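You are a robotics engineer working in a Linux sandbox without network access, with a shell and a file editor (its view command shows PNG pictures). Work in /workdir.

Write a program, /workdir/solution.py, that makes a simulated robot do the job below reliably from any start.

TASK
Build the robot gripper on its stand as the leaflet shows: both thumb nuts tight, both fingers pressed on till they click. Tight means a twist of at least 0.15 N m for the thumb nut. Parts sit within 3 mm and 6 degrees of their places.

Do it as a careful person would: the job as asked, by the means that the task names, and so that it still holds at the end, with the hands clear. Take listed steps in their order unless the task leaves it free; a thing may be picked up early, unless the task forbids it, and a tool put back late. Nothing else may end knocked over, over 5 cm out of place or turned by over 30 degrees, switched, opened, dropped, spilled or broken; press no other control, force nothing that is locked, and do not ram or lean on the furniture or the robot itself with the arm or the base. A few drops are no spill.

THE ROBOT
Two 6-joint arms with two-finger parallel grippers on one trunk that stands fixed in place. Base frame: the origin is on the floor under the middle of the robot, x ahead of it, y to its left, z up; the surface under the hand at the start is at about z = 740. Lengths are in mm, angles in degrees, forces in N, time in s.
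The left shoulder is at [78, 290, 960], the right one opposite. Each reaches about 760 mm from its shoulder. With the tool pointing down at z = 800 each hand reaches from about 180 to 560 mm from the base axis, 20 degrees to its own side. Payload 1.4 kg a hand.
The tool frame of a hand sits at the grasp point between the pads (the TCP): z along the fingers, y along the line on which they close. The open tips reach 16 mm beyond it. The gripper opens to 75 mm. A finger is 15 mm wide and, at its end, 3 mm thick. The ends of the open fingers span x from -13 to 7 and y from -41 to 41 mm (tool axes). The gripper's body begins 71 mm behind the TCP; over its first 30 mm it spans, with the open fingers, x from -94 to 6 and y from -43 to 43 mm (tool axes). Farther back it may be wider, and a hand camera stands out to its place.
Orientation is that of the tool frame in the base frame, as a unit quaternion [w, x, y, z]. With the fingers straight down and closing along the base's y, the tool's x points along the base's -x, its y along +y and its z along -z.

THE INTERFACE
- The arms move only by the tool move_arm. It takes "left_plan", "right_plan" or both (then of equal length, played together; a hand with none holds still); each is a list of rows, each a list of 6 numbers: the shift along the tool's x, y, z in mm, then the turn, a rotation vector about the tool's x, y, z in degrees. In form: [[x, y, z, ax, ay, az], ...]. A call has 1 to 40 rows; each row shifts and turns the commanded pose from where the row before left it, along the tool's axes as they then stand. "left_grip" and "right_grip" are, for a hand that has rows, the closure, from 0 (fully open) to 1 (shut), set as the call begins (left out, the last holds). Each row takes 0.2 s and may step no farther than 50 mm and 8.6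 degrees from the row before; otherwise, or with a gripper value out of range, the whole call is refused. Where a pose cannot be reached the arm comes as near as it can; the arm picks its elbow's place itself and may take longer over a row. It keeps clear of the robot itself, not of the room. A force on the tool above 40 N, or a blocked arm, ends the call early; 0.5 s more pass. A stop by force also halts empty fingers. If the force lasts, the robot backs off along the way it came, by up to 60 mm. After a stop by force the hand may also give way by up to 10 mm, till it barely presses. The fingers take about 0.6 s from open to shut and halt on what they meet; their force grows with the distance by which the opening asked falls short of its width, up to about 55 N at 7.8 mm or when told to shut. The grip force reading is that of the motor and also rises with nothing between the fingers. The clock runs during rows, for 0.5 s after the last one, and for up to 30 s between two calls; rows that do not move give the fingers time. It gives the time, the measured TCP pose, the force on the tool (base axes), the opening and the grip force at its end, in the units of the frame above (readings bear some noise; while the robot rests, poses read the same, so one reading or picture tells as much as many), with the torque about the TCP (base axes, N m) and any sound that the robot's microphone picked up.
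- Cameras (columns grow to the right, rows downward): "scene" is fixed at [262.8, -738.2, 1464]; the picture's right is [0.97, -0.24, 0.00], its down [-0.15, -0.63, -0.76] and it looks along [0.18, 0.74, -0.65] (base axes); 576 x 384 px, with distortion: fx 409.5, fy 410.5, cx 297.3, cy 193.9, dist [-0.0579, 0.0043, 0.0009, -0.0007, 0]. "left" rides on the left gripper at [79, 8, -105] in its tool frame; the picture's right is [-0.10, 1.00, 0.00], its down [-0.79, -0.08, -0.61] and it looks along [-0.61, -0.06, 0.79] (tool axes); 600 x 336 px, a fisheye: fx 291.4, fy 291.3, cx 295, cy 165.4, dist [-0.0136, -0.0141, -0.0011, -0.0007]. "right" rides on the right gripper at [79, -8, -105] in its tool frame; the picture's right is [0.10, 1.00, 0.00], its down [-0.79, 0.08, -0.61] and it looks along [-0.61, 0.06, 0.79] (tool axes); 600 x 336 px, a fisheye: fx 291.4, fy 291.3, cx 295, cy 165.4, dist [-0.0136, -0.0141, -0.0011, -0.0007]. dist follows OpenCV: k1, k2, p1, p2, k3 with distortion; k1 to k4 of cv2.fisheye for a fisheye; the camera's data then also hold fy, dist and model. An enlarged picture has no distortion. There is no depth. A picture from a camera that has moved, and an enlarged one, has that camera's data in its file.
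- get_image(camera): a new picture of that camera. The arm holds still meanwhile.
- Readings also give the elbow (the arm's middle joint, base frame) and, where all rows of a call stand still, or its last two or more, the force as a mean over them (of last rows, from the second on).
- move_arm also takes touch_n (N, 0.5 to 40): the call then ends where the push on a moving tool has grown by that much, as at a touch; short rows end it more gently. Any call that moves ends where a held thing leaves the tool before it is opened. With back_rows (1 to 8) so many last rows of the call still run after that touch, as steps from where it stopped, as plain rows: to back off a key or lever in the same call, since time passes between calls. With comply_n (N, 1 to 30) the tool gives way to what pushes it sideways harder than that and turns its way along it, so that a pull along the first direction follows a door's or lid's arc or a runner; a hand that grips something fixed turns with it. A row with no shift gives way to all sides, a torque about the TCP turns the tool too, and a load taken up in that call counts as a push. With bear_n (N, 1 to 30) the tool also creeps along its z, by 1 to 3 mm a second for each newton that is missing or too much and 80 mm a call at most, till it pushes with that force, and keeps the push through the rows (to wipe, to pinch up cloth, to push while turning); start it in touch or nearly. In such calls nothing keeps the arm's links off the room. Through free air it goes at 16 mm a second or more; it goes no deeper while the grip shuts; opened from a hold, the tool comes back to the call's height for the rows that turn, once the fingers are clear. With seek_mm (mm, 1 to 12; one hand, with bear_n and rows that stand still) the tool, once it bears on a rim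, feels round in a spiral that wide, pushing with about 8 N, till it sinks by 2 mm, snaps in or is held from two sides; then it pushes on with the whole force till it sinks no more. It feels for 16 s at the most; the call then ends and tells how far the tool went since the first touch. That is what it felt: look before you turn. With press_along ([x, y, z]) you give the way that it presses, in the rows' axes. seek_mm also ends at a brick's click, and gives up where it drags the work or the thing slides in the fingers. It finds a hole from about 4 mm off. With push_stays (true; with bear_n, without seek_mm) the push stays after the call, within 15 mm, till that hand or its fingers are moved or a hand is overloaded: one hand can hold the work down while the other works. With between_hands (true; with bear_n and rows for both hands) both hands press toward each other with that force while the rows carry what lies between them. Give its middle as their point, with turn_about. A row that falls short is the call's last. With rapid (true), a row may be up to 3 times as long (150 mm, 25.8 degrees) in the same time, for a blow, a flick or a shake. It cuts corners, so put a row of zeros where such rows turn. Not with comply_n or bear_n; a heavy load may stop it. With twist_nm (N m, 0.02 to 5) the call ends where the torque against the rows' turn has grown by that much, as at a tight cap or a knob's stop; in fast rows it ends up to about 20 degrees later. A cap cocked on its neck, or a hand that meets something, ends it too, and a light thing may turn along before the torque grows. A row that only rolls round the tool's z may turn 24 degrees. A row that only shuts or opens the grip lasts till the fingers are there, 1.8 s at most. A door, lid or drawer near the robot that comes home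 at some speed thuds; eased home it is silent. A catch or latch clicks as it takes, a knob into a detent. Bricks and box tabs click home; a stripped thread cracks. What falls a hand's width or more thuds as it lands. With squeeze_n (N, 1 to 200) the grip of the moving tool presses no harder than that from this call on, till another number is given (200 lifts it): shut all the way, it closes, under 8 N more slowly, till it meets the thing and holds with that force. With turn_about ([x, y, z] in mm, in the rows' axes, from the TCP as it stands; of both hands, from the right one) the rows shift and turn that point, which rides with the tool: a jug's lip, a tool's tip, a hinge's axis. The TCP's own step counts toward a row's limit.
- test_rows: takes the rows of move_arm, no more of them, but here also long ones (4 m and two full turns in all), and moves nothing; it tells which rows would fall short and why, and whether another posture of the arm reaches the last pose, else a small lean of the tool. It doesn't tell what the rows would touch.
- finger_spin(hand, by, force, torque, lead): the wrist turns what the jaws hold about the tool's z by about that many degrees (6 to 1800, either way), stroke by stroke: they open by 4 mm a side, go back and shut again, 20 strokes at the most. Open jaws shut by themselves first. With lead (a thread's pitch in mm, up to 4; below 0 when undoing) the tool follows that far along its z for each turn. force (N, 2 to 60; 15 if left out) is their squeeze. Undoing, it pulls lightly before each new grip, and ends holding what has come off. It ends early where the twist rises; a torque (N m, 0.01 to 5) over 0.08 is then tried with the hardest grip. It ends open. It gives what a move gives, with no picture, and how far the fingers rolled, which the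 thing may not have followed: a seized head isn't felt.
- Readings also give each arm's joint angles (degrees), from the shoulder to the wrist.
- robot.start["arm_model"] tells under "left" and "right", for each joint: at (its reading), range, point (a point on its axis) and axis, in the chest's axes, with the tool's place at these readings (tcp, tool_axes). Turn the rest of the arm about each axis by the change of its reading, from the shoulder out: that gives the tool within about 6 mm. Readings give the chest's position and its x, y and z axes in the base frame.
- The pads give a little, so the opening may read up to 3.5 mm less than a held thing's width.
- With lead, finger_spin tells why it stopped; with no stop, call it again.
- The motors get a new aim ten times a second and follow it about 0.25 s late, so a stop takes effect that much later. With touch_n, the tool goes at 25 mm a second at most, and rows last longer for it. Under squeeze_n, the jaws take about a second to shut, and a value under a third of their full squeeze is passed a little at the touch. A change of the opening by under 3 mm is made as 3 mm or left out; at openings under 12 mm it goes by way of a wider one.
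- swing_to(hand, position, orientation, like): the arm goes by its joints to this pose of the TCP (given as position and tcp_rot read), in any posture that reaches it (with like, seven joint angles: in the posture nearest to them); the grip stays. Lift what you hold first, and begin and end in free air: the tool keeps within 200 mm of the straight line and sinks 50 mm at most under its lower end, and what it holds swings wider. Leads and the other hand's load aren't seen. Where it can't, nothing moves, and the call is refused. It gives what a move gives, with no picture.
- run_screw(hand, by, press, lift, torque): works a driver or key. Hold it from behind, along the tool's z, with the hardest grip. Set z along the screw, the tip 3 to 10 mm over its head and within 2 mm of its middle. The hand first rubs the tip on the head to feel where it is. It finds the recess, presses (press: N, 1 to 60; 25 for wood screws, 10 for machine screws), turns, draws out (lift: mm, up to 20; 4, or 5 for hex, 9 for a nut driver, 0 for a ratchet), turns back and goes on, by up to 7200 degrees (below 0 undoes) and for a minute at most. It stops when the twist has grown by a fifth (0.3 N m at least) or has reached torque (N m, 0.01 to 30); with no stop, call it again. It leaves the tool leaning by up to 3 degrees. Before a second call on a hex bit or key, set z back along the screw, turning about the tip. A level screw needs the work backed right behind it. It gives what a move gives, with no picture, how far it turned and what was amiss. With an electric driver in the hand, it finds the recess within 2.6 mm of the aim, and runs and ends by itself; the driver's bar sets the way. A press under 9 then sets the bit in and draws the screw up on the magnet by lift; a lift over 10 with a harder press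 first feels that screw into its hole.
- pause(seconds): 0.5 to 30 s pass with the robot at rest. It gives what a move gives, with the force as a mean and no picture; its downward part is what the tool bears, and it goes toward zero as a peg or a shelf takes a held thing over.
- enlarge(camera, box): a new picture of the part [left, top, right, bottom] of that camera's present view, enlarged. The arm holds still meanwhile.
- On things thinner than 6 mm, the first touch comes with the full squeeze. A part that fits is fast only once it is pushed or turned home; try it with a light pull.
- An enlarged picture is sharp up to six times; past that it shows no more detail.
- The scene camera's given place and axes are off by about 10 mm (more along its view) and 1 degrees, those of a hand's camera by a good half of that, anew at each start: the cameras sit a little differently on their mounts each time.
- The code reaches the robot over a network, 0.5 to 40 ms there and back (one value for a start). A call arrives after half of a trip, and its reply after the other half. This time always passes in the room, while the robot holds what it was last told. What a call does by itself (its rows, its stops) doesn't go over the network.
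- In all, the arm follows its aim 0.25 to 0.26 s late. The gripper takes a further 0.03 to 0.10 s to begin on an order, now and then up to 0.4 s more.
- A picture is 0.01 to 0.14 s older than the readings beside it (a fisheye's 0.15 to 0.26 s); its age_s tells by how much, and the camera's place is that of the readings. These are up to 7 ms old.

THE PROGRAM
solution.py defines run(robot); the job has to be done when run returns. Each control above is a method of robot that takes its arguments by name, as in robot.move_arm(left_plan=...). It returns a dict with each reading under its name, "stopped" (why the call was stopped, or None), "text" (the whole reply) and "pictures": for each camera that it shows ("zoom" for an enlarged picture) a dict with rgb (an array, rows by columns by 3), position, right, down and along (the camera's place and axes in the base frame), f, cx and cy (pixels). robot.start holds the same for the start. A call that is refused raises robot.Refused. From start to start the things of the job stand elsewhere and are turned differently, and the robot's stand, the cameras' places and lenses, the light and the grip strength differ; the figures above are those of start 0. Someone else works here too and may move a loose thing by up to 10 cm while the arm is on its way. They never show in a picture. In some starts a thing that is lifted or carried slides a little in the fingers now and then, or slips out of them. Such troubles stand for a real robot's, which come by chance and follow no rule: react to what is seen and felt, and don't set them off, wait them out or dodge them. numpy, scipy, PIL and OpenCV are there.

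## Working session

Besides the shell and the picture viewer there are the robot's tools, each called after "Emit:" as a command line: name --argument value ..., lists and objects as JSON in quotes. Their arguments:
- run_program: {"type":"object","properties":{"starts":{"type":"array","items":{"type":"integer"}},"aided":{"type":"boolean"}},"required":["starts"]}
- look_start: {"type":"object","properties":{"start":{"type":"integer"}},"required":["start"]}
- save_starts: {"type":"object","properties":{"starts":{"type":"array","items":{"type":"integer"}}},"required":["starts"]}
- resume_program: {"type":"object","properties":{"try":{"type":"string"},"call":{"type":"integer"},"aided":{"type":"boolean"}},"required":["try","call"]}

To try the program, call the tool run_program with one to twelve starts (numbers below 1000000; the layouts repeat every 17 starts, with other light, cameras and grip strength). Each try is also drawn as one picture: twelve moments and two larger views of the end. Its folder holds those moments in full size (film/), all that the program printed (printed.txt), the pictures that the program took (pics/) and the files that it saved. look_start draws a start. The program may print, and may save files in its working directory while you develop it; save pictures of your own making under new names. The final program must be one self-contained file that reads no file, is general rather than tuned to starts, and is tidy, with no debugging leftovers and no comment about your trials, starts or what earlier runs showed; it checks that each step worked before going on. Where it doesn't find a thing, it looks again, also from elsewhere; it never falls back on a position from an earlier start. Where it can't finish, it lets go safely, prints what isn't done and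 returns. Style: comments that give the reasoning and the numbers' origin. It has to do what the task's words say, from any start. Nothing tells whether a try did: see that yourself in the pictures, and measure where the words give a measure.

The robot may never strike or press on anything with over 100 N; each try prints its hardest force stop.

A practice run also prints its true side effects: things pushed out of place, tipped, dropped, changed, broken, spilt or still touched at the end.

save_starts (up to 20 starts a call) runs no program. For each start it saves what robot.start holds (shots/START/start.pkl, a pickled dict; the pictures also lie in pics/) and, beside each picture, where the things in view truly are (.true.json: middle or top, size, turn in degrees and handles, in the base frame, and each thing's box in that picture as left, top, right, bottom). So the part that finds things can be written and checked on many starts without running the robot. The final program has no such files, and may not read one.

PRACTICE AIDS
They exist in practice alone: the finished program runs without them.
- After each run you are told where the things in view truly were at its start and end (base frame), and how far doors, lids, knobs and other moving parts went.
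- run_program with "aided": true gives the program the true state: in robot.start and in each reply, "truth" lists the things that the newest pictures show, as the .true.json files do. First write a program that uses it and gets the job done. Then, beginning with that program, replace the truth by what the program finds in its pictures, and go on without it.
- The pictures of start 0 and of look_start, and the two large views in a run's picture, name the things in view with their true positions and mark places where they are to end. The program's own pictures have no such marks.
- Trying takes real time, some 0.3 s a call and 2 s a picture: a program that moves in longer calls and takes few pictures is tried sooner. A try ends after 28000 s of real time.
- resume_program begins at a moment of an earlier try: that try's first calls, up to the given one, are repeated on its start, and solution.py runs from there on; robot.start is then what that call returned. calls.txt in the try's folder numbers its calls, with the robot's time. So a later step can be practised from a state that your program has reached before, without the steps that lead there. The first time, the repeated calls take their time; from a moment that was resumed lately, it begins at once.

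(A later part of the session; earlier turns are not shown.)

```bash
cd /workdir; cat src/c_chain.py src/d_shapes.py
```

```text
from b_fit import *


# ----------------------------------------------------------------------------------------------
# The arm's kinematics. Joint angles are six numbers in degrees; arrays of them are taken as well.
# ----------------------------------------------------------------------------------------------

JOINTS = [0, 1, 3, 4, 5, 6]  # of the seven angles in a reading, the third belongs to no joint


def spin(axis, degrees):
    """Rotation matrices about the x, y or z axis (0, 1, 2) for an array of angles."""
    a = np.radians(degrees)
    out = np.zeros(np.shape(a) + (3, 3))
    i, j = (axis + 1) % 3, (axis + 2) % 3
    out[..., axis, axis] = 1
    out[..., i, i] = out[..., j, j] = np.cos(a)
    out[..., j, i] = np.sin(a)
    out[..., i, j] = -out[..., j, i]
    return out


def poses(rotations, places):
    out = np.zeros(np.broadcast_shapes(rotations.shape[:-2], np.shape(places)[:-1]) + (4, 4))
    out[..., :3, :3], out[..., :3, 3], out[..., 3, 3] = rotations, places, 1
    return out


class Chain:
    """An upright swivel, three parallel hinges, and two wrist axes that meet in a point. The
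    lengths are taken from the robot's own arm model."""

    def __init__(self, model, chest):
        point, axis = np.array(model["point"], float)[JOINTS] + chest, np.array(model["axis"], float)[JOINTS]
        at = np.array(model["at"], float)[JOINTS]
        self.limits = np.array(model["range"], float)[JOINTS]
        self.sign = np.sign(axis[0, 2])  # the left arm mirrors the right one
        self.foot = np.r_[point[0, :2], point[1, 2]]
        self.shoulder = norm(point[1] - self.foot)
        self.upper, self.fore = norm(point[2] - point[1]), norm(point[3] - point[2])
        self.crank = at[1] + at[2] - np.degrees(np.arccos((point[3, 2] - point[2, 2]) / self.fore))
        wrist = point[4] + axis[4] * (axis[4] @ (point[5] - point[4]))
        self.neck = norm(wrist - point[3])
        self.hand = np.array(model["tool_axes"], float) @ (np.array(model["tcp"]) + chest - wrist)

    def links(self, q):
        """Places of shoulder, elbow, wrist hinge and wrist point, and the rotations after joints 1, 4, 5, 6."""
        q = np.asarray(q, float)
        swivel = spin(2, self.sign * q[..., 0])
        pitches = np.cumsum(q[..., 1:4], -1) - [0, self.crank, 0]
        places = [self.foot + self.shoulder * swivel[..., 0]]
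        for k, length in enumerate((self.upper, self.fore, self.neck)):
            a = np.radians(pitches[..., k, None])
            places.append(places[-1] + length * (np.sin(a) * swivel[..., 0] + np.cos(a) * swivel[..., 2]))
        pitched = swivel @ spin(1, pitches[..., 2])
        nodded = pitched @ spin(0, self.sign * (q[..., 4] - 90))
        return places, (swivel, pitched, nodded, nodded @ spin(2, self.sign * q[..., 5]))

    def tool(self, q):
        places, turns = self.links(q)
        return poses(turns[3], places[3] + turns[3] @ self.hand)

    def jacobian(self, q):
        """Shift (mm) and turn (degrees) of the tool, in base axes, for each degree of each joint."""
        places, turns = self.links(q)
        axes = np.array([self.sign * turns[0][:, 2]] + [turns[0][:, 1]] * 3
                        + [self.sign * turns[1][:, 0], self.sign * turns[2][:, 2]])
        arms = places[3] + turns[3] @ self.hand - np.array([self.foot] + places + places[3:])
        return np.vstack([np.radians(np.cross(axes, arms)).T, axes.T])

    def joints(self, T):
        """Joint angles, elbow up, for tool poses; NaN where the arm is too short."""
        R = T[..., :3, :3]
        wrist = T[..., :3, 3] - R @ self.hand - self.foot
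        azimuth = np.degrees(np.arctan2(wrist[..., 1], wrist[..., 0]))
        R = spin(2, -azimuth) @ R
        nod = -np.degrees(np.arcsin(np.clip(R[..., 1, 2], -1, 1)))
        pitch = np.degrees(np.arctan2(R[..., 0, 2], R[..., 2, 2])) % 360
        roll = np.degrees(np.arctan2(R[..., 1, 0], R[..., 1, 1]))
        r = norm(wrist[..., :2]) - self.shoulder - self.neck * np.sin(np.radians(pitch))
        z = wrist[..., 2] - self.neck * np.cos(np.radians(pitch))
        cos = (r * r + z * z - self.upper ** 2 - self.fore ** 2) / (2 * self.upper * self.fore)
        bend = np.arccos(np.where(np.abs(cos) <= 1, cos, np.nan))
        rise = np.degrees(np.arctan2(r, z) - np.arctan2(self.fore * np.sin(bend), self.upper + self.fore * cos))
        elbow = np.degrees(bend) + self.crank
        return np.stack([self.sign * azimuth, rise, elbow, pitch - rise - elbow,
                         90 + self.sign * nod, self.sign * roll], -1)

    def margin(self, q):
        """Degrees to the nearest joint limit, or to a stretched elbow; far below zero out of reach."""
        low = np.maximum(self.limits[:, 0], [-np.inf, -np.inf, self.crank + 15, -np.inf, -np.inf, -np.inf])
        return np.nan_to_num(np.minimum(q - low, self.limits[:, 1] - q).min(-1), nan=-999.0)
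from c_chain import *
from functools import lru_cache


# ----------------------------------------------------------------------------------------------
# The kit. All sizes are in mm and were measured by fitting these shapes to enlarged pictures.
# A part's frame has its origin in the middle of its underside, as it sits in the finished gripper.
# The stand's frame: x to the robot's right, y away from the robot, z up from the table.
# ----------------------------------------------------------------------------------------------

STUDS = (-61.0, 61.0)

STAND = Model(
    [block(74.8, 44.8, (0, 5.8), "navy"), Rod(0, 0, 25.5, 5.8, 27, "steel"),
     block(71.9, 27.9, (27, 33.9), "steel"), block(68.4, 24.45, (33.9, 36.1), "steel"),
     block(68.4, 24.45, (36.1, 37.6), "steel", taper=1.6),
     Rod(0, 0, 19, 37.6, 47.6, "steel"), Rod(32, 0, 10.85, 37.6, 45.4, "black"),
     block((-36.17, -27.83), 20.4, (37.6, 48.3), "black"),
     block(11.55, (-69.55, -46.45), (30.2, 44.2), "steel"), block(11.55, (-69.55, -25), (26.45, 30.2), "steel")]
    + [Rod(x, y, 4.7, 5.8, 9.1, "steel") for x in (-64, 64) for y in (-35, 35)]
    + [rod for x in STUDS for rod in (Rod(x, 0, 2.91, 37.6, 102.7, "steel"), Rod(x, 0, 2.91, 102.7, 113.9, "bright"),
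                                      Rod(x, 0, 2.91, 113.9, 115.3, "bright", top=1.95))],
    [Rod(0, 0, 15.5, 37.6, 47.6), Rod(32, 0, 8.5, 37.6, 45.4), block((-33.55, -30.45), 17.6, (37.6, 48.3)),
     block(7.8, (-65.8, -50.2), (30.2, 44.2))])

# The wooden holder of board and mast, with the board's slot at its origin; the cover's wooden rest.
HOLDER = Model([block((-20.4, 70.5), 26.2, (0, 5), "wood"), block(6.8, 24.3, (5, 17.6), "wood"),
                block((37.9, 64.1), 13.1, (5, 17.6), "wood")])
REST = Model([block(55, 25, (0, 4), "wood", drawn=False)]
             + [block(x, 25, (4, 18), "wood", drawn=False) for x in ((-55, -45), (45, 55))])

# The leaflet: an A3 card that leans back by 30 degrees over a foot. Its origin is at its lower edge.
EASEL = Hull([(x, y, z) for x in (-210, 210) for y, z in ((0, 0), (0, 3), (148, 260), (185, 0))])


class Kind:
    """A kind of part.

    period: it looks and fits the same after this turn about its z axis (0: it is round).
    grips: (axis on which the jaws close, width, point between their tips, how poor a hold it is).
    rests: the ways it can lie on the table, as rotations.
    key: the tint by which it stands out in a picture; "grey" ones do so only by their edges.
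    """

    def __init__(self, name, count, key, model, period, grips, rests, pattern=None):
        self.name, self.count, self.key, self.model, self.period, self.grips = name, count, key, model, period, grips
        self.members = [(self, model, np.eye(4))]  # what is found when this shape is
        self.pattern = pattern or period or 360.0  # the turn after which its picture repeats
        self.turns = np.array([pose(rot_z(a)) for a in np.arange(0, 360, period or 15.0)])
        self.rests = [pose(R, (0, 0, -(model.skin() @ R.T)[:, 2].min())) for R in rests]


X, Y, Z = np.eye(3)
UP, OVER = np.eye(3), rot_x(180)

MOTOR = Kind("motor", 1, "black", Model(
    [Rod(0, 0, 15, 0, 30.6, "steel"), Rod(0, 0, 15, 30.6, 42.3, "black"), Rod(0, 0, 3, 42.3, 56.8, "steel"),
     Rod(0, 0, 3, 56.8, 58, "steel", top=2)]),
    0, [(Y, 30, (0, 0, 31), 0), (Y, 30, (0, 0, 23), 1)], [UP, rot_y(90)])

CAPACITOR = Kind("capacitor", 1, "blue", Model([Rod(0, 0, 8, 0, 29.6, "blue"), Rod(0, 0, 6.5, 29, 29.7, "bright")]),
                 0, [(Y, 16, (0, 0, 21), 0), (Y, 16, (0, 0, 25), 2)], [UP, rot_y(90), OVER])

BOARD = Kind("driver board", 1, "green", Model([block(1.05, 17, (0, 36), "green"), block(3.95, 9, (15.6, 30.4), "black")]),
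             180, [(X, 8, (0, 0, 25), 0), (Y, 34, (0, 0, 27), 2)], [rot_y(90), rot_y(90) @ rot_y(10)])

SHELL = Kind("shell", 1, "grey", Model([block(72, 28, (0, 46), "cream")], [block(69, 25, (-1, 47))]),
             180, [(Y, 56, (0, 0, 34), 0), (Y, 56, (-20, 0, 36), 2), (Y, 56, (20, 0, 36), 2), (Z, 46, (0, 16, 23), 3)],
             [UP, rot_x(90)])

DECK = Kind("deck", 1, "grey", Model(
    [block(72, 28, (0, 6), "slate"), block(72, (24.7, 28), (6, 16.6), "slate"), block(72, (-28, -24.7), (6, 16.6), "slate"),
     block((24, 72), 10.9, (6, 16.6), "slate"), block((-72, -24), 10.9, (6, 16.6), "slate")],
    [Rod(x, 0, 3.55, 0, 16.6) for x in STUDS] + [Rod(0, 0, 4.9, 0, 6)]),
    180, [(Y, 56, (0, 0, 9), 0), (Y, 56, (0, 0, 12), 2), (Z, 16.6, (0, 22, 8.3), 3), (Z, 16.6, (0, -22, 8.3), 3)],
    [UP, OVER, rot_x(90)])

PINION = Kind("pinion", 1, "brass", Model(
    [Rod(0, 0, 11.1, 0, 9, "brass"), Rod(0, 0, 7, 9, 20, "brass")]
    + [Hull(apply(pose(rot_z(a)), [(r, s * w, z) for r, w in ((10.8, 1.27), (13.75, 0.6)) for s in (-1, 1) for z in (0, 9)]),
            "brass") for a in range(0, 360, 18)], [Rod(0, 0, 3.33, 0, 20)]),
    0, [(Y, 14, (0, 0, 16.5), 0), (Y, 14, (0, 0, 18), 2)], [UP, OVER, rot_y(90), rot_y(110)], pattern=18.0)

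RACK = Kind("rack", 2, "grey", Model(
    [block(41, (-6.25, 3.8), (0, 10), "steel"), block((-13.5, 2.5), (-4.5, 3.3), (10, 22), "steel"),
     block((-11.4, 0.4), (-4.5, 3.3), (22, 32.8), "steel"), block((-11.4, 0.4), (-4.5, 3.3), (32.8, 34), "steel", taper=1.2)]
    + [Hull([(x + s * w, y, z) for y, w in ((3.5, 1.5), (6.4, 0.5)) for s in (-1, 1) for z in (0, 10)], "steel")
       for x in -35 + 3.92 * np.arange(20)]),
    360, [(Y, 8, (-5.5, -0.6, 21), 0), (X, 12, (-5.5, -0.6, 28.5), 1), (Y, 8, (-5.5, -0.6, 28), 1), (Z, 10, (12, -1, 5), 3)],
    [UP, rot_x(90), rot_x(-95)])

COVER = Kind("cover", 1, "grey", Model(
    [block(72, 28, (0, 5.8), "steel")],
    [Rod(x, 0, 3.6, 0, 5.8) for x in STUDS] + [Rod(0, 0, 8.4, 0, 5.8), block((1, 51), (13.2, 23.6), (0, 5.8)),
                                               block((-51, -1), (-23.6, -13.2), (0, 5.8))]),
    180, [(Y, 56, (0, 0, 4), 0), (Y, 56, (0, 0, 7), 3), (Z, 5.8, (-14, 20, 2.9), 3), (Z, 5.8, (14, -20, 2.9), 3)],
    [UP, OVER])

NUT = Kind("thumb nut", 2, "brass", Model([Rod(0, 0, 7, 0, 7, "brass"), Rod(0, 0, 10.9, 7, 18, "brass")], [Rod(0, 0, 3.28, 0, 18)]),
           0, [(Y, 22, (0, 0, 12), 0)], [UP, OVER, rot_y(90), rot_y(60)])

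FINGER = Kind("finger", 2, "orange", Model(
    [block(8.9, 18, (0, 18), "orange"), block(4.55, (0.55, 16.6), (18, 66), "orange")],
    [block(6.3, (-14.5, -5.8), (0, 13))]),
    360, [(Y, 16, (0, 8.6, 34), 0), (Y, 16, (0, 8.6, 50), 1), (Y, 36, (0, 0, 11), 1), (X, 9, (0, 8.6, 50), 1),
          (X, 9, (0, 8.6, 32), 1), (X, 18, (0, 0, 11), 0)],
    [rot_y(95.5), rot_y(-95.5), UP, rot_x(-91.5), rot_x(111)])

PAD = Kind("finger pad", 2, "black", Model([block(8, 11.5, (0, 26), "black")], [block(4.9, 8.4, (0, 20))]),
           180, [(X, 16, (0, 0, 16), 0), (Y, 23, (0, 0, 16), 0), (X, 16, (0, 0, 13), 1), (Y, 23, (0, 0, 13), 1)],
           [UP, OVER, rot_y(90), rot_x(90)])

MAST = Kind("mast", 1, "grey", Model([block(7, 7, (0, 60), "steel")]),
            90, [(Y, 14, (0, 0, 48), 0), (Y, 14, (0, 0, 54), 1), (Y, 14, (0, 0, 36), 1)], [UP, rot_y(90)])

CAMERA = Kind("camera", 1, "black", Model(
    [block(21, 12, (0, 23), "black")] + [Rod(x, 0, 6.5, 23, 24, "bright") for x in (-12, 12)],
    [block(7.5, 7.5, (0, 14))]),
    180, [(Y, 24, (0, 0, 14), 0), (X, 42, (0, 0, 14), 0), (Y, 24, (0, 0, 11.5), 1), (X, 42, (0, 0, 11.5), 1)],
    [UP, OVER, rot_x(90), rot_y(90)])

KINDS = [MOTOR, CAPACITOR, BOARD, SHELL, DECK, PINION, RACK, COVER, NUT, FINGER, PAD, MAST, CAMERA]

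# Board, mast and cover are laid out on wooden fixtures, and are looked for together with these.
HELD_UP = [(BOARD, BOARD.model, shift(0, 0, 5.7)), (MAST, MAST.model, shift(51, 0, 5.7))]
FULL_HOLDER = Kind("holder", 0, "wood", Model(HOLDER.pieces + [
    Hull(apply(T, piece.corners), piece.tint) for _, model, T in HELD_UP for piece in model.pieces]), 360, [], [UP])
FULL_HOLDER.members = HELD_UP + [(None, HOLDER, np.eye(4))]
FULL_REST = Kind("rest", 0, "grey", COVER.model, 180, [], [])
FULL_REST.rests, FULL_REST.members = [shift(0, 0, 18)], [(COVER, COVER.model, np.eye(4)), (None, REST, shift(0, 0, -18))]

# How the kit is laid out: the fingers lie on a side and all else stands upright.
LAID_OUT = [(kind, kind.rests[:2 if kind is FINGER else 1]) for kind in KINDS + [FULL_HOLDER, FULL_REST]
            if kind not in (BOARD, MAST, COVER)]
ANY_WAY = [(kind, kind.rests) for kind in KINDS + [FULL_HOLDER, FULL_REST]]


# ----------------------------------------------------------------------------------------------
# The robot's hand, in the tool frame, measured in the same way from the other hand's camera.
# ----------------------------------------------------------------------------------------------

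OPEN = 75.0
PINCH = np.array([0.5, 0.0, 9.0])  # the middle of the jaws' last 14 mm, where they hold a small part

# Sections through a jaw: z, the x of its slanted back edge, its inner face at front and back, its
# outer face. The last three count from the tips' inner faces.
JAW_SECTIONS = [(16, -5.45, 0, -0.3, 2.8), (-10.7, -30, 1.88, 0.94, 7.5), (-47, -60.9, 4.43, 2.69, 22.8),
                (-53, -94, 4.8, 2.5, 23), (-60, -94, 4.8, 2.5, 23)]


def jaw_pieces(width, sides=(-1, 1)):
    rings = [[(6.5, front, z), (back, rear, z), (6.5, outer, z), (back, outer, z)]
             for z, back, front, rear, outer in JAW_SECTIONS]
    return [Hull([(x, s * (width / 2 + y), z) for x, y, z in a + b], "jaw", drawn=k < 2)
            for s in sides for k, (a, b) in enumerate(zip(rings, rings[1:]))]


ONE_JAW = Model(jaw_pieces(0, sides=(1,)))
PALM = Model([block((-88, 2), 45, (-76, -54), drawn=False), block((-90, -15), 29, (-200, -76), drawn=False)])
CAMERA_BOOM = Model([block((70, 104), 25, (-131, -96)), block((-15, 70), 12, (-118, -102))])


@lru_cache(maxsize=64)
def hand_model(width):
    """The hand as a picture shows it, at an opening in mm."""
    return Model(jaw_pieces(width) + PALM.pieces)
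```

```bash
cd /workdir; cat src/e_arm.py src/f_space.py
```

```text
from d_shapes import *


# ----------------------------------------------------------------------------------------------
# One arm: its readings, its errors, and moves that allow for the friction in its joints.
# ----------------------------------------------------------------------------------------------

# A joint follows only once its aim leads it by a dead band. Degrees, from slow moves both ways all
# over the workspace: a fixed part, and a part for each 300 mm of the hand's lever about the joint.
BAND = np.array([0.37, 0.05, 0.30, 0.60, 0.70, 0.58])
BAND_PER_LOAD = np.array([0.0, 0.92, 0.50, 0.90, 0.30, 0.0])
STIFFNESS = np.radians([80.0, 80.0, 80.0, 10.0, 10.0, 10.0]) * 1000  # N mm for each degree of lead

# What sets the true pose apart from the read one: the joints' zeros (6), their sag under the hand's
# weight (6), their play (6), and the camera's seat on the hand (6). Usual values and their spread.
USUAL_ERRORS = np.array([[0, 0, 0, 0, 0, 0], [0, 0.45, 0.9, 1.1, 0.5, 0], [-0.16, -0.05, 0, -0.02, -0.11, -0.11],
                         [0, 0, 0, 0, 0, 0]]).ravel()
ERROR_SPREAD = np.array([[1.6, 0.7, 1.2, 2.5, 1.5, 2.2], [0.01, 0.3, 0.8, 0.7, 1.6, 0.01], [0.05] * 6,
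                         [4, 4, 9, 0.5, 0.5, 0.5]]).ravel()


class Halt(Exception):
    """A step can't go on as planned."""


class Arm:
    def __init__(self, robot, side):
        self.robot, self.side = robot, side
        self.chain = Chain(robot.start["arm_model"][side], np.array(robot.start["chest position"], float))
        self.lens = robot.start["pictures"][side]
        self.errors = USUAL_ERRORS.copy()
        self.trim = np.zeros((2, 6))  # what the dead bands lately came to beyond BAND, backward and forward
        self.opening = OPEN  # as ordered
        self.greys = []  # the middling colour of each wide picture, which is the table's
        self.held = None  # (thing, its pose in the tool frame)
        self.lost_aim = True  # the commanded pose is known only roughly until the next swing_to
        self.take(robot.start)
        self.aim = self.read.copy()
        self.told_mount = inv(self.chain.tool(self.read)) @ camera_pose(self.lens)

    def take(self, reply):
        """Merge the joint readings (rounded to 0.1 degrees) with the pose reading (0.3 mm, 0.06 degrees)."""
        q = np.array(reply[self.side + "_joint angles"], float)[JOINTS]
        told = pose(Rotation.from_quat(np.roll(reply[self.side + "_tcp_rot"], -1)).as_matrix(),
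                    reply[self.side + "_position"])
        T, weight = self.chain.tool(q), np.repeat([0.03 / 0.3, 0.03 / 0.06], 3)
        J = self.chain.jacobian(q) * weight[:, None]
        miss = np.r_[told[:3, 3] - T[:3, 3], turn_of(told[:3, :3] @ T[:3, :3].T)] * weight
        self.read = q + np.linalg.solve(J.T @ J + np.eye(6), J.T @ miss)
        self.width = float(reply[self.side + "_width"])
        self.force = np.array(reply[self.side + "_contact_force"], float)
        self.reply = reply

    # The true pose ---------------------------------------------------------------------------

    def loads(self, q):
        """The lever of the hand's weight about each joint, in units of 300 mm."""
        places, turns = self.chain.links(q)
        weight = places[3] + 55 * turns[3][..., 2]
        levers = [np.sum((weight - p) * turns[0][..., 0], -1) for p in places[:3]]
        nod = -self.chain.sign * np.cross(turns[1][..., 0], weight - places[3])[..., 2]
        return np.stack([0 * nod] + levers + [nod, 0 * nod], -1) / 300

    def band(self, q):
        return BAND + BAND_PER_LOAD * np.abs(self.loads(q))

    def slack(self):
        """Where each joint stands in its play, from -1 to 1."""
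        return np.clip((self.aim - self.read) / self.band(self.read), -1, 1)

    def bias(self, q, slack, errors=None):
        errors = self.errors if errors is None else errors
        return errors[:6] + errors[6:12] * self.loads(q) + errors[12:18] * slack

    def joints(self):
        return self.read + self.bias(self.read, self.slack())

    def tool(self):
        return self.chain.tool(self.joints())

    def mount(self, errors=None):
        return self.told_mount @ delta((self.errors if errors is None else errors)[18:])

    def camera(self):
        return self.tool() @ self.mount()

    def margin(self, q):
        """Degrees from true joint angles to the limits, which hold for the read ones."""
        return self.chain.margin(q - self.errors[:6])

    # Moves -----------------------------------------------------------------------------------

    def send(self, aims, opening=None, **options):
        """Play commanded joint angles, a row for each; steps that are too long for a row are split."""
        rows, before = [], self.aim
        for aim in aims:
            for count in range(1, 60):
                tools = self.chain.tool(np.linspace(before, aim, count + 1))
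                steps = np.array([delta_of(inv(a) @ b) for a, b in zip(tools, tools[1:])])
                if norm(steps[:, :3]).max() < 49 and norm(steps[:, 3:]).max() < 8.5:
                    break
            rows += steps.tolist()
            before = aim
        if opening is not None:
            self.opening = float(np.clip(opening, 0, OPEN))
        for first in range(0, len(rows), 40):
            order = {self.side + "_plan": rows[first:first + 40], self.side + "_grip": 1 - self.opening / OPEN}
            self.take(self.robot.move_arm(**order, **options))
            if self.reply["stopped"]:
                self.aim, self.lost_aim = self.read.copy(), True
                return False
        self.aim = np.array(before, float)
        return True

    def lead(self, path):
        """The aims under which the true joints follow a path: each moving joint is led by its dead
        band, and one that has nothing to do keeps its aim. Also gives each joint's last direction."""
        start = self.joints()
        path = np.vstack([start, path])
        moving = np.ptp(path, axis=0) > 0.06
        aims, way, now = [], np.zeros(6), self.aim - start
        for before, q in zip(path, path[1:]):
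            way = np.where(moving & (np.abs(q - before) > 0.004), np.sign(q - before), way)
            band = self.band(q) + np.where(way > 0, self.trim[1], self.trim[0])
            aims.append(np.where(way != 0, q - self.bias(q, way) + way * band, start + now))
        return np.array(aims), way

    def follow(self, path, opening=None, rest=1, free=True, **options):
        """Move along true joint angles, and stand still for rest rows. In free air, what the joints
        fall short by goes into the dead bands for the next move."""
        aims, way = self.lead(path)
        done = self.send(np.vstack([aims, np.tile(aims[-1], (rest, 1))]), opening, **options)
        if done and free and rest:
            short = np.clip((path[-1] - self.joints()) * way, -0.5, 0.5)
            self.trim = np.clip(self.trim + 0.35 * short * [way < 0, way > 0], -0.5, 0.5)
        return done

    def paced(self, corners, step=42.0):
        """A joint path through corners, at step mm a row, easing off toward its end."""
        corners = np.vstack([self.joints(), corners])
        fine = np.vstack([np.linspace(a, b, 12, endpoint=False) for a, b in zip(corners, corners[1:])] + [corners[-1]])
        tools = self.chain.tool(fine)
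        turned = np.degrees(norm((tools[1:, :3, :3] - tools[:-1, :3, :3]).reshape(-1, 9)) / np.sqrt(2))
        along = np.r_[0, np.cumsum(np.maximum(norm(np.diff(tools[:, :3, 3], axis=0)), 5.6 * turned) + 1e-6)]
        marks, pace = [along[-1]], min(step, 3.0)
        while marks[-1] > 1.3 * pace:
            marks.append(marks[-1] - pace)
            pace = min(step, 2.4 * pace)
        return np.array([np.interp(marks[::-1], along, angle) for angle in fine.T]).T

    def straight(self, goal, start=None):
        """Joint angles along the straight line to a tool pose, 6 mm apart at most."""
        start = self.tool() if start is None else start
        change = turn_of(goal[:3, :3] @ start[:3, :3].T)
        shares = np.linspace(0, 1, int(max(norm(goal[:3, 3] - start[:3, 3]) / 6, norm(change) / 3)) + 2)[1:]
        path = self.chain.joints(poses(np.array([turn(s * change) for s in shares]) @ start[:3, :3],
                                       start[:3, 3] + np.outer(shares, goal[:3, 3] - start[:3, 3])))
        if self.margin(path).min() < 0.5:
            raise Halt("out of the %s arm's reach" % self.side)
        return path

    def glide(self, goal, step=14.0, opening=None, **options):
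        return self.follow(self.paced(self.straight(goal), step), opening, **options)

    def wait(self, rows=1, opening=None, **options):
        return self.send(np.tile(self.aim, (rows, 1)), opening, **options)

    def find_aim(self):
        """Rows are steps from the commanded pose, which a stop leaves unknown. A swing to the very
        place where the hand is fixes it again. Needs a few centimetres of free air."""
        T = self.chain.tool(self.read)
        aim = self.read.copy()
        try:
            self.take(self.robot.swing_to(hand=self.side, position=T[:3, 3].tolist(),
                                          orientation=np.roll(Rotation.from_matrix(T[:3, :3]).as_quat(), 1).tolist(),
                                          like=np.insert(aim, 2, 0).tolist()))
        except self.robot.Refused:
            return
        if not self.reply["stopped"]:
            self.aim, self.lost_aim = aim, False

    # Pictures --------------------------------------------------------------------------------

    def pixel(self, point):
        """Where a point (camera frame) lies in the plain fisheye picture."""
        angle = np.arctan2(norm(point[..., :2]), point[..., 2])
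        bent = angle * (1 + sum(k * angle ** (2 * i + 2) for i, k in enumerate(self.lens["dist"])))
        return self.lens["f"] * bent[..., None] * unit(point[..., :2]) + [self.lens["cx"], self.lens["cy"]]

    def picture(self, centre, radius):
        """An enlarged picture of a ball round centre (base frame), with the state of the arm."""
        seen = apply(inv(self.camera()), centre)
        size = np.array(self.lens["rgb"].shape[1::-1])
        half = np.clip(self.lens["f"] * np.arctan(radius / norm(seen)), 50, size[1] / 2)  # 50: sixfold
        middle = np.clip(self.pixel(seen), half, size - half)
        box = np.r_[middle - half, middle + half].round().astype(int).tolist()
        picture = Picture(self.robot.enlarge(camera=self.side, box=box)["pictures"]["zoom"])
        # The camera's place is the finest reading that there is of the joints.
        self.read = self.chain.joints(picture.told @ inv(self.told_mount))
        picture.arm, picture.read, picture.slack = self, self.read.copy(), self.slack()
        picture.pose, picture.hand = self.camera(), (hand_model(round(self.width, 1)), inv(self.mount()))
        if radius >= 100 or not self.greys:
            self.greys.append(np.median(picture.logs[::4, ::4].reshape(-1, 3), 0))
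        picture.grey = np.median(self.greys, 0)
        return picture
from e_arm import *
from scipy.spatial import cKDTree


# ----------------------------------------------------------------------------------------------
# The room round the arms: what stands where, how much air a pose leaves, and ways through it.
# ----------------------------------------------------------------------------------------------

FAR = 40.0  # gaps are not told apart beyond this
CELL = 10.0  # surface points are first tried in bunches of this size
BUNCH = 0.87 * CELL  # how far a point may lie from its bunch's middle


class Thing:
    """Something that stands on the table or in the gripper being built. kind is None for a fixture."""

    def __init__(self, kind, where, model=None):
        self.kind, self.pose, self.model = kind, where, model or kind.model
        self.built = False

    def middle(self):
        return apply(self.pose, self.model.middle)


class Bulk:
    """Convex pieces packed into one array, for a quick lower bound of the distance to them."""

    def __init__(self, pieces):
        planes = [(p if isinstance(p, Hull) else Hull(p.corners)).planes for p in pieces]
        most = max(len(p) for p in planes)
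        self.planes = np.array([np.resize(p, (most, 4)) for p in planes], np.float32)

    def depth(self, points):
        return (self.planes[..., :3] @ points.T.astype(np.float32) + self.planes[..., 3:]).max(1).min(0)


JAW_BULK, BODY_BULK = Bulk(ONE_JAW.pieces), Bulk(PALM.pieces + CAMERA_BOOM.pieces)


@lru_cache(maxsize=None)
def bulk_of(model):
    return Bulk(model.pieces)


@lru_cache(maxsize=None)
def bunches(model):
    """The middles of the cells that a model's skin passes through, and each skin point's cell."""
    cells, index = np.unique(np.floor(model.skin() / CELL), axis=0, return_inverse=True)
    return (cells + 0.5) * CELL, index.ravel()


def hand_depth(points, width):
    folded = np.c_[points[:, 0], np.abs(points[:, 1]) - width / 2, points[:, 2]]
    return np.minimum(JAW_BULK.depth(folded), BODY_BULK.depth(points))


def hand_corners(width):
    jaw = ONE_JAW.corners + [0, width / 2, 0]
    return np.vstack([jaw, jaw * [1, -1, 1], PALM.corners, CAMERA_BOOM.corners])


def least_depth(depth, model, T):
    """The least of depth(points) over the skin of a model that stands at T."""
    middles, index = bunches(model)
    rough = depth(apply(T, middles))
    near = rough < min(rough.min() + 2 * BUNCH, FAR + BUNCH)
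    return float(depth(apply(T, model.skin()[near[index]])).min()) if near.any() else FAR


def arm_balls(arm, q):
    """Balls (x, y, z, radius) that cover an arm: nine for its links, then those of the hand."""
    (shoulder, elbow, hinge, wrist), turns = arm.chain.links(q)
    links = [(shoulder + s * (elbow - shoulder), 55) for s in (0.5, 1.0)]
    links += [(elbow + s * (hinge - elbow), 50) for s in (0.25, 0.5, 0.75, 1.0)]
    links += [(wrist, 42), (wrist + 55 * turns[1][:, 0], 42), (wrist - 55 * turns[1][:, 0], 42)]
    hand = np.array([(-44, 0, -115, 45), (-44, 0, -65, 80), (-15, 35, -20, 35), (-15, -35, -20, 35),
                     (0, 0, 0, 45), (35, 0, -110, 25), (86, 0, -113, 28)], float)
    return np.vstack([[np.r_[p, r] for p, r in links], np.c_[apply(arm.chain.tool(q), hand[:, :3]), hand[:, 3]]])


class Room:
    def __init__(self, robot):
        self.robot = robot
        self.arms = [Arm(robot, side) for side in ("left", "right")]
        self.table = 740.0
        self.things = []
        self.walls = [block((-200, 125), 420, (0, 1000))]  # the robot's trunk and shoulder beam
        self.random = np.random.default_rng(1)

    def other(self, arm):
        return self.arms[arm is self.arms[0]]

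    def standing(self, skip=()):
        held = [arm.held[0] for arm in self.arms if arm.held]
        return [t for t in self.things if t not in skip and t not in held]

    def hand_gap(self, T, width, skip=(), floor=True):
        """Air between a hand and the table, the walls and the things."""
        corners = apply(T, hand_corners(width))
        gap = min([FAR] + [wall.depth(corners).min() for wall in self.walls])
        if floor:
            gap = min(gap, corners[:, 2].min() - self.table)
        back = inv(T)
        things = self.standing(skip)
        if things:
            reach = hand_depth(apply(back, [t.middle() for t in things]), width)
            for thing, distance in zip(things, reach):
                if distance - thing.model.radius < gap:
                    gap = min(gap, least_depth(lambda p: hand_depth(p, width), thing.model, back @ thing.pose))
        return gap

    def part_gap(self, model, T, skip=(), floor=True):
        """Air between a part at T and everything else."""
        corners = apply(T, model.corners)
        gap = min([FAR] + [wall.depth(corners).min() for wall in self.walls])
        if floor:
            gap = min(gap, corners[:, 2].min() - self.table)
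        for thing in self.standing(skip):
            if norm(thing.middle() - apply(T, model.middle)) - thing.model.radius - model.radius < gap:
                gap = min(gap, least_depth(bulk_of(model).depth, thing.model, inv(T) @ thing.pose))
        return gap

    def link_gap(self, arm, q):
        """Air round the forearm and the wrist."""
        balls = arm_balls(arm, q)[3:9]
        gap = min([FAR, (balls[:, 2] - balls[:, 3]).min() - self.table]
                  + [(wall.depth(balls[:, :3]) - balls[:, 3]).min() for wall in self.walls[1:]])
        for thing in self.standing():
            if (norm(balls[:, :3] - thing.middle()) - balls[:, 3]).min() - thing.model.radius < gap:
                gap = min(gap, (bulk_of(thing.model).depth(apply(inv(thing.pose), balls[:, :3])) - balls[:, 3]).min())
        return gap

    def arms_gap(self, arm, q, other_q=None):
        """Air between the two arms."""
        other = self.other(arm)
        a, b = arm_balls(arm, q), arm_balls(other, other.joints() if other_q is None else other_q)
        if arm.held:
            thing, grip = arm.held
            a = np.vstack([a, np.r_[apply(arm.chain.tool(q) @ grip, thing.model.middle), thing.model.radius]])
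        if other.held and other_q is None:
            thing, grip = other.held
            b = np.vstack([b, np.r_[apply(other.tool() @ grip, thing.model.middle), thing.model.radius]])
        return float((norm(a[:, None, :3] - b[:, :3]) - a[:, None, 3] - b[:, 3]).min())

    def gap(self, arm, q, alone=False):
        """Air round an arm, as it is now opened and laden, at joint angles q."""
        T = arm.chain.tool(q)
        gap = min(self.hand_gap(T, arm.width if arm.held else max(arm.width, arm.opening)), self.link_gap(arm, q))
        if arm.held:
            gap = min(gap, self.part_gap(arm.held[0].model, T @ arm.held[1]))
        return gap if alone else min(gap, self.arms_gap(arm, q) - 10)

    def route(self, arm, goal, alone=False, air=22.0):
        """Corners of a free way in joint space, or None. It keeps air all round; near an end that
        has less, the air only has to grow with the distance from that end."""
        start = arm.joints()
        ends = [(arm.chain.tool(q), self.gap(arm, q, alone)) for q in (start, goal)]

        def free(a, b):
            shares = np.linspace(0, 1, int(np.abs((b - a) * [10, 10, 8, 5, 4, 2.5]).sum() / 16) + 2)
            for share in shares[np.argsort(np.arange(len(shares)) % 4, kind="stable")]:
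                q = a + share * (b - a)
                place = arm.chain.tool(q)[:3, 3]
                needed = min([air] + [gap - 1.0 + 0.2 * norm(place - T[:3, 3]) for T, gap in ends])
                if self.gap(arm, q, alone) < needed:
                    return False
            return True

        if free(start, goal):
            return [goal]

        def raised(q, by, back):
            """Lifted from the shoulder, which is always in reach, and drawn in by the elbow."""
            q = q + [0, -by - back, 1.3 * back, -0.3 * back, 0, 0]
            return np.clip(q, arm.chain.limits[:, 0] + 6, arm.chain.limits[:, 1] - 6)

        ups = [(0, 0), (4, 0), (8, 0), (14, 0), (10, 10), (22, 0), (16, 16), (30, 10), (20, 30)]
        outs, ins = ([(by + back / 2, raised(q, by, back) if by else q) for by, back in ups] for q in (start, goal))
        outs = [(c, q) for c, q in outs if c == 0 or free(start, q)]
        ins = [(c, q) for c, q in ins if c == 0 or free(q, goal)]
        for _, a, b in sorted(((c + d, a, b) for c, a in outs for d, b in ins if c + d), key=lambda w: w[0]):
            if free(a, b):
                return [a, b, goal]
        return None

    def travel(self, arm, goal, opening=None, rest=1):
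        """Bring an arm to joint angles by a free way; the other arm makes room where it has to."""
        if arm.lost_aim and self.gap(arm, arm.joints()) > 20:
            arm.find_aim()
        corners = self.route(arm, goal) if self.arms_gap(arm, goal) > 25 else None
        if corners is None and not self.other(arm).held and self.park(self.other(arm)):
            corners = self.route(arm, goal)
        corners = corners or self.route(arm, goal, air=12.0)
        if corners is None:
            raise Halt("no free way for the %s arm" % arm.side)
        if not arm.follow(arm.paced(corners), opening, rest):
            raise Halt("the %s arm met something on its way" % arm.side)

    def park(self, arm):
        """Draw an arm back to its own side, high over the table."""
        goal = np.array([-12.0, 0.0, 85.0, 75.0, 90.0, 0.0])
        corners = self.route(arm, goal) or self.route(arm, goal, air=12.0)
        return corners is not None and arm.follow(arm.paced(corners), rest=0)
```

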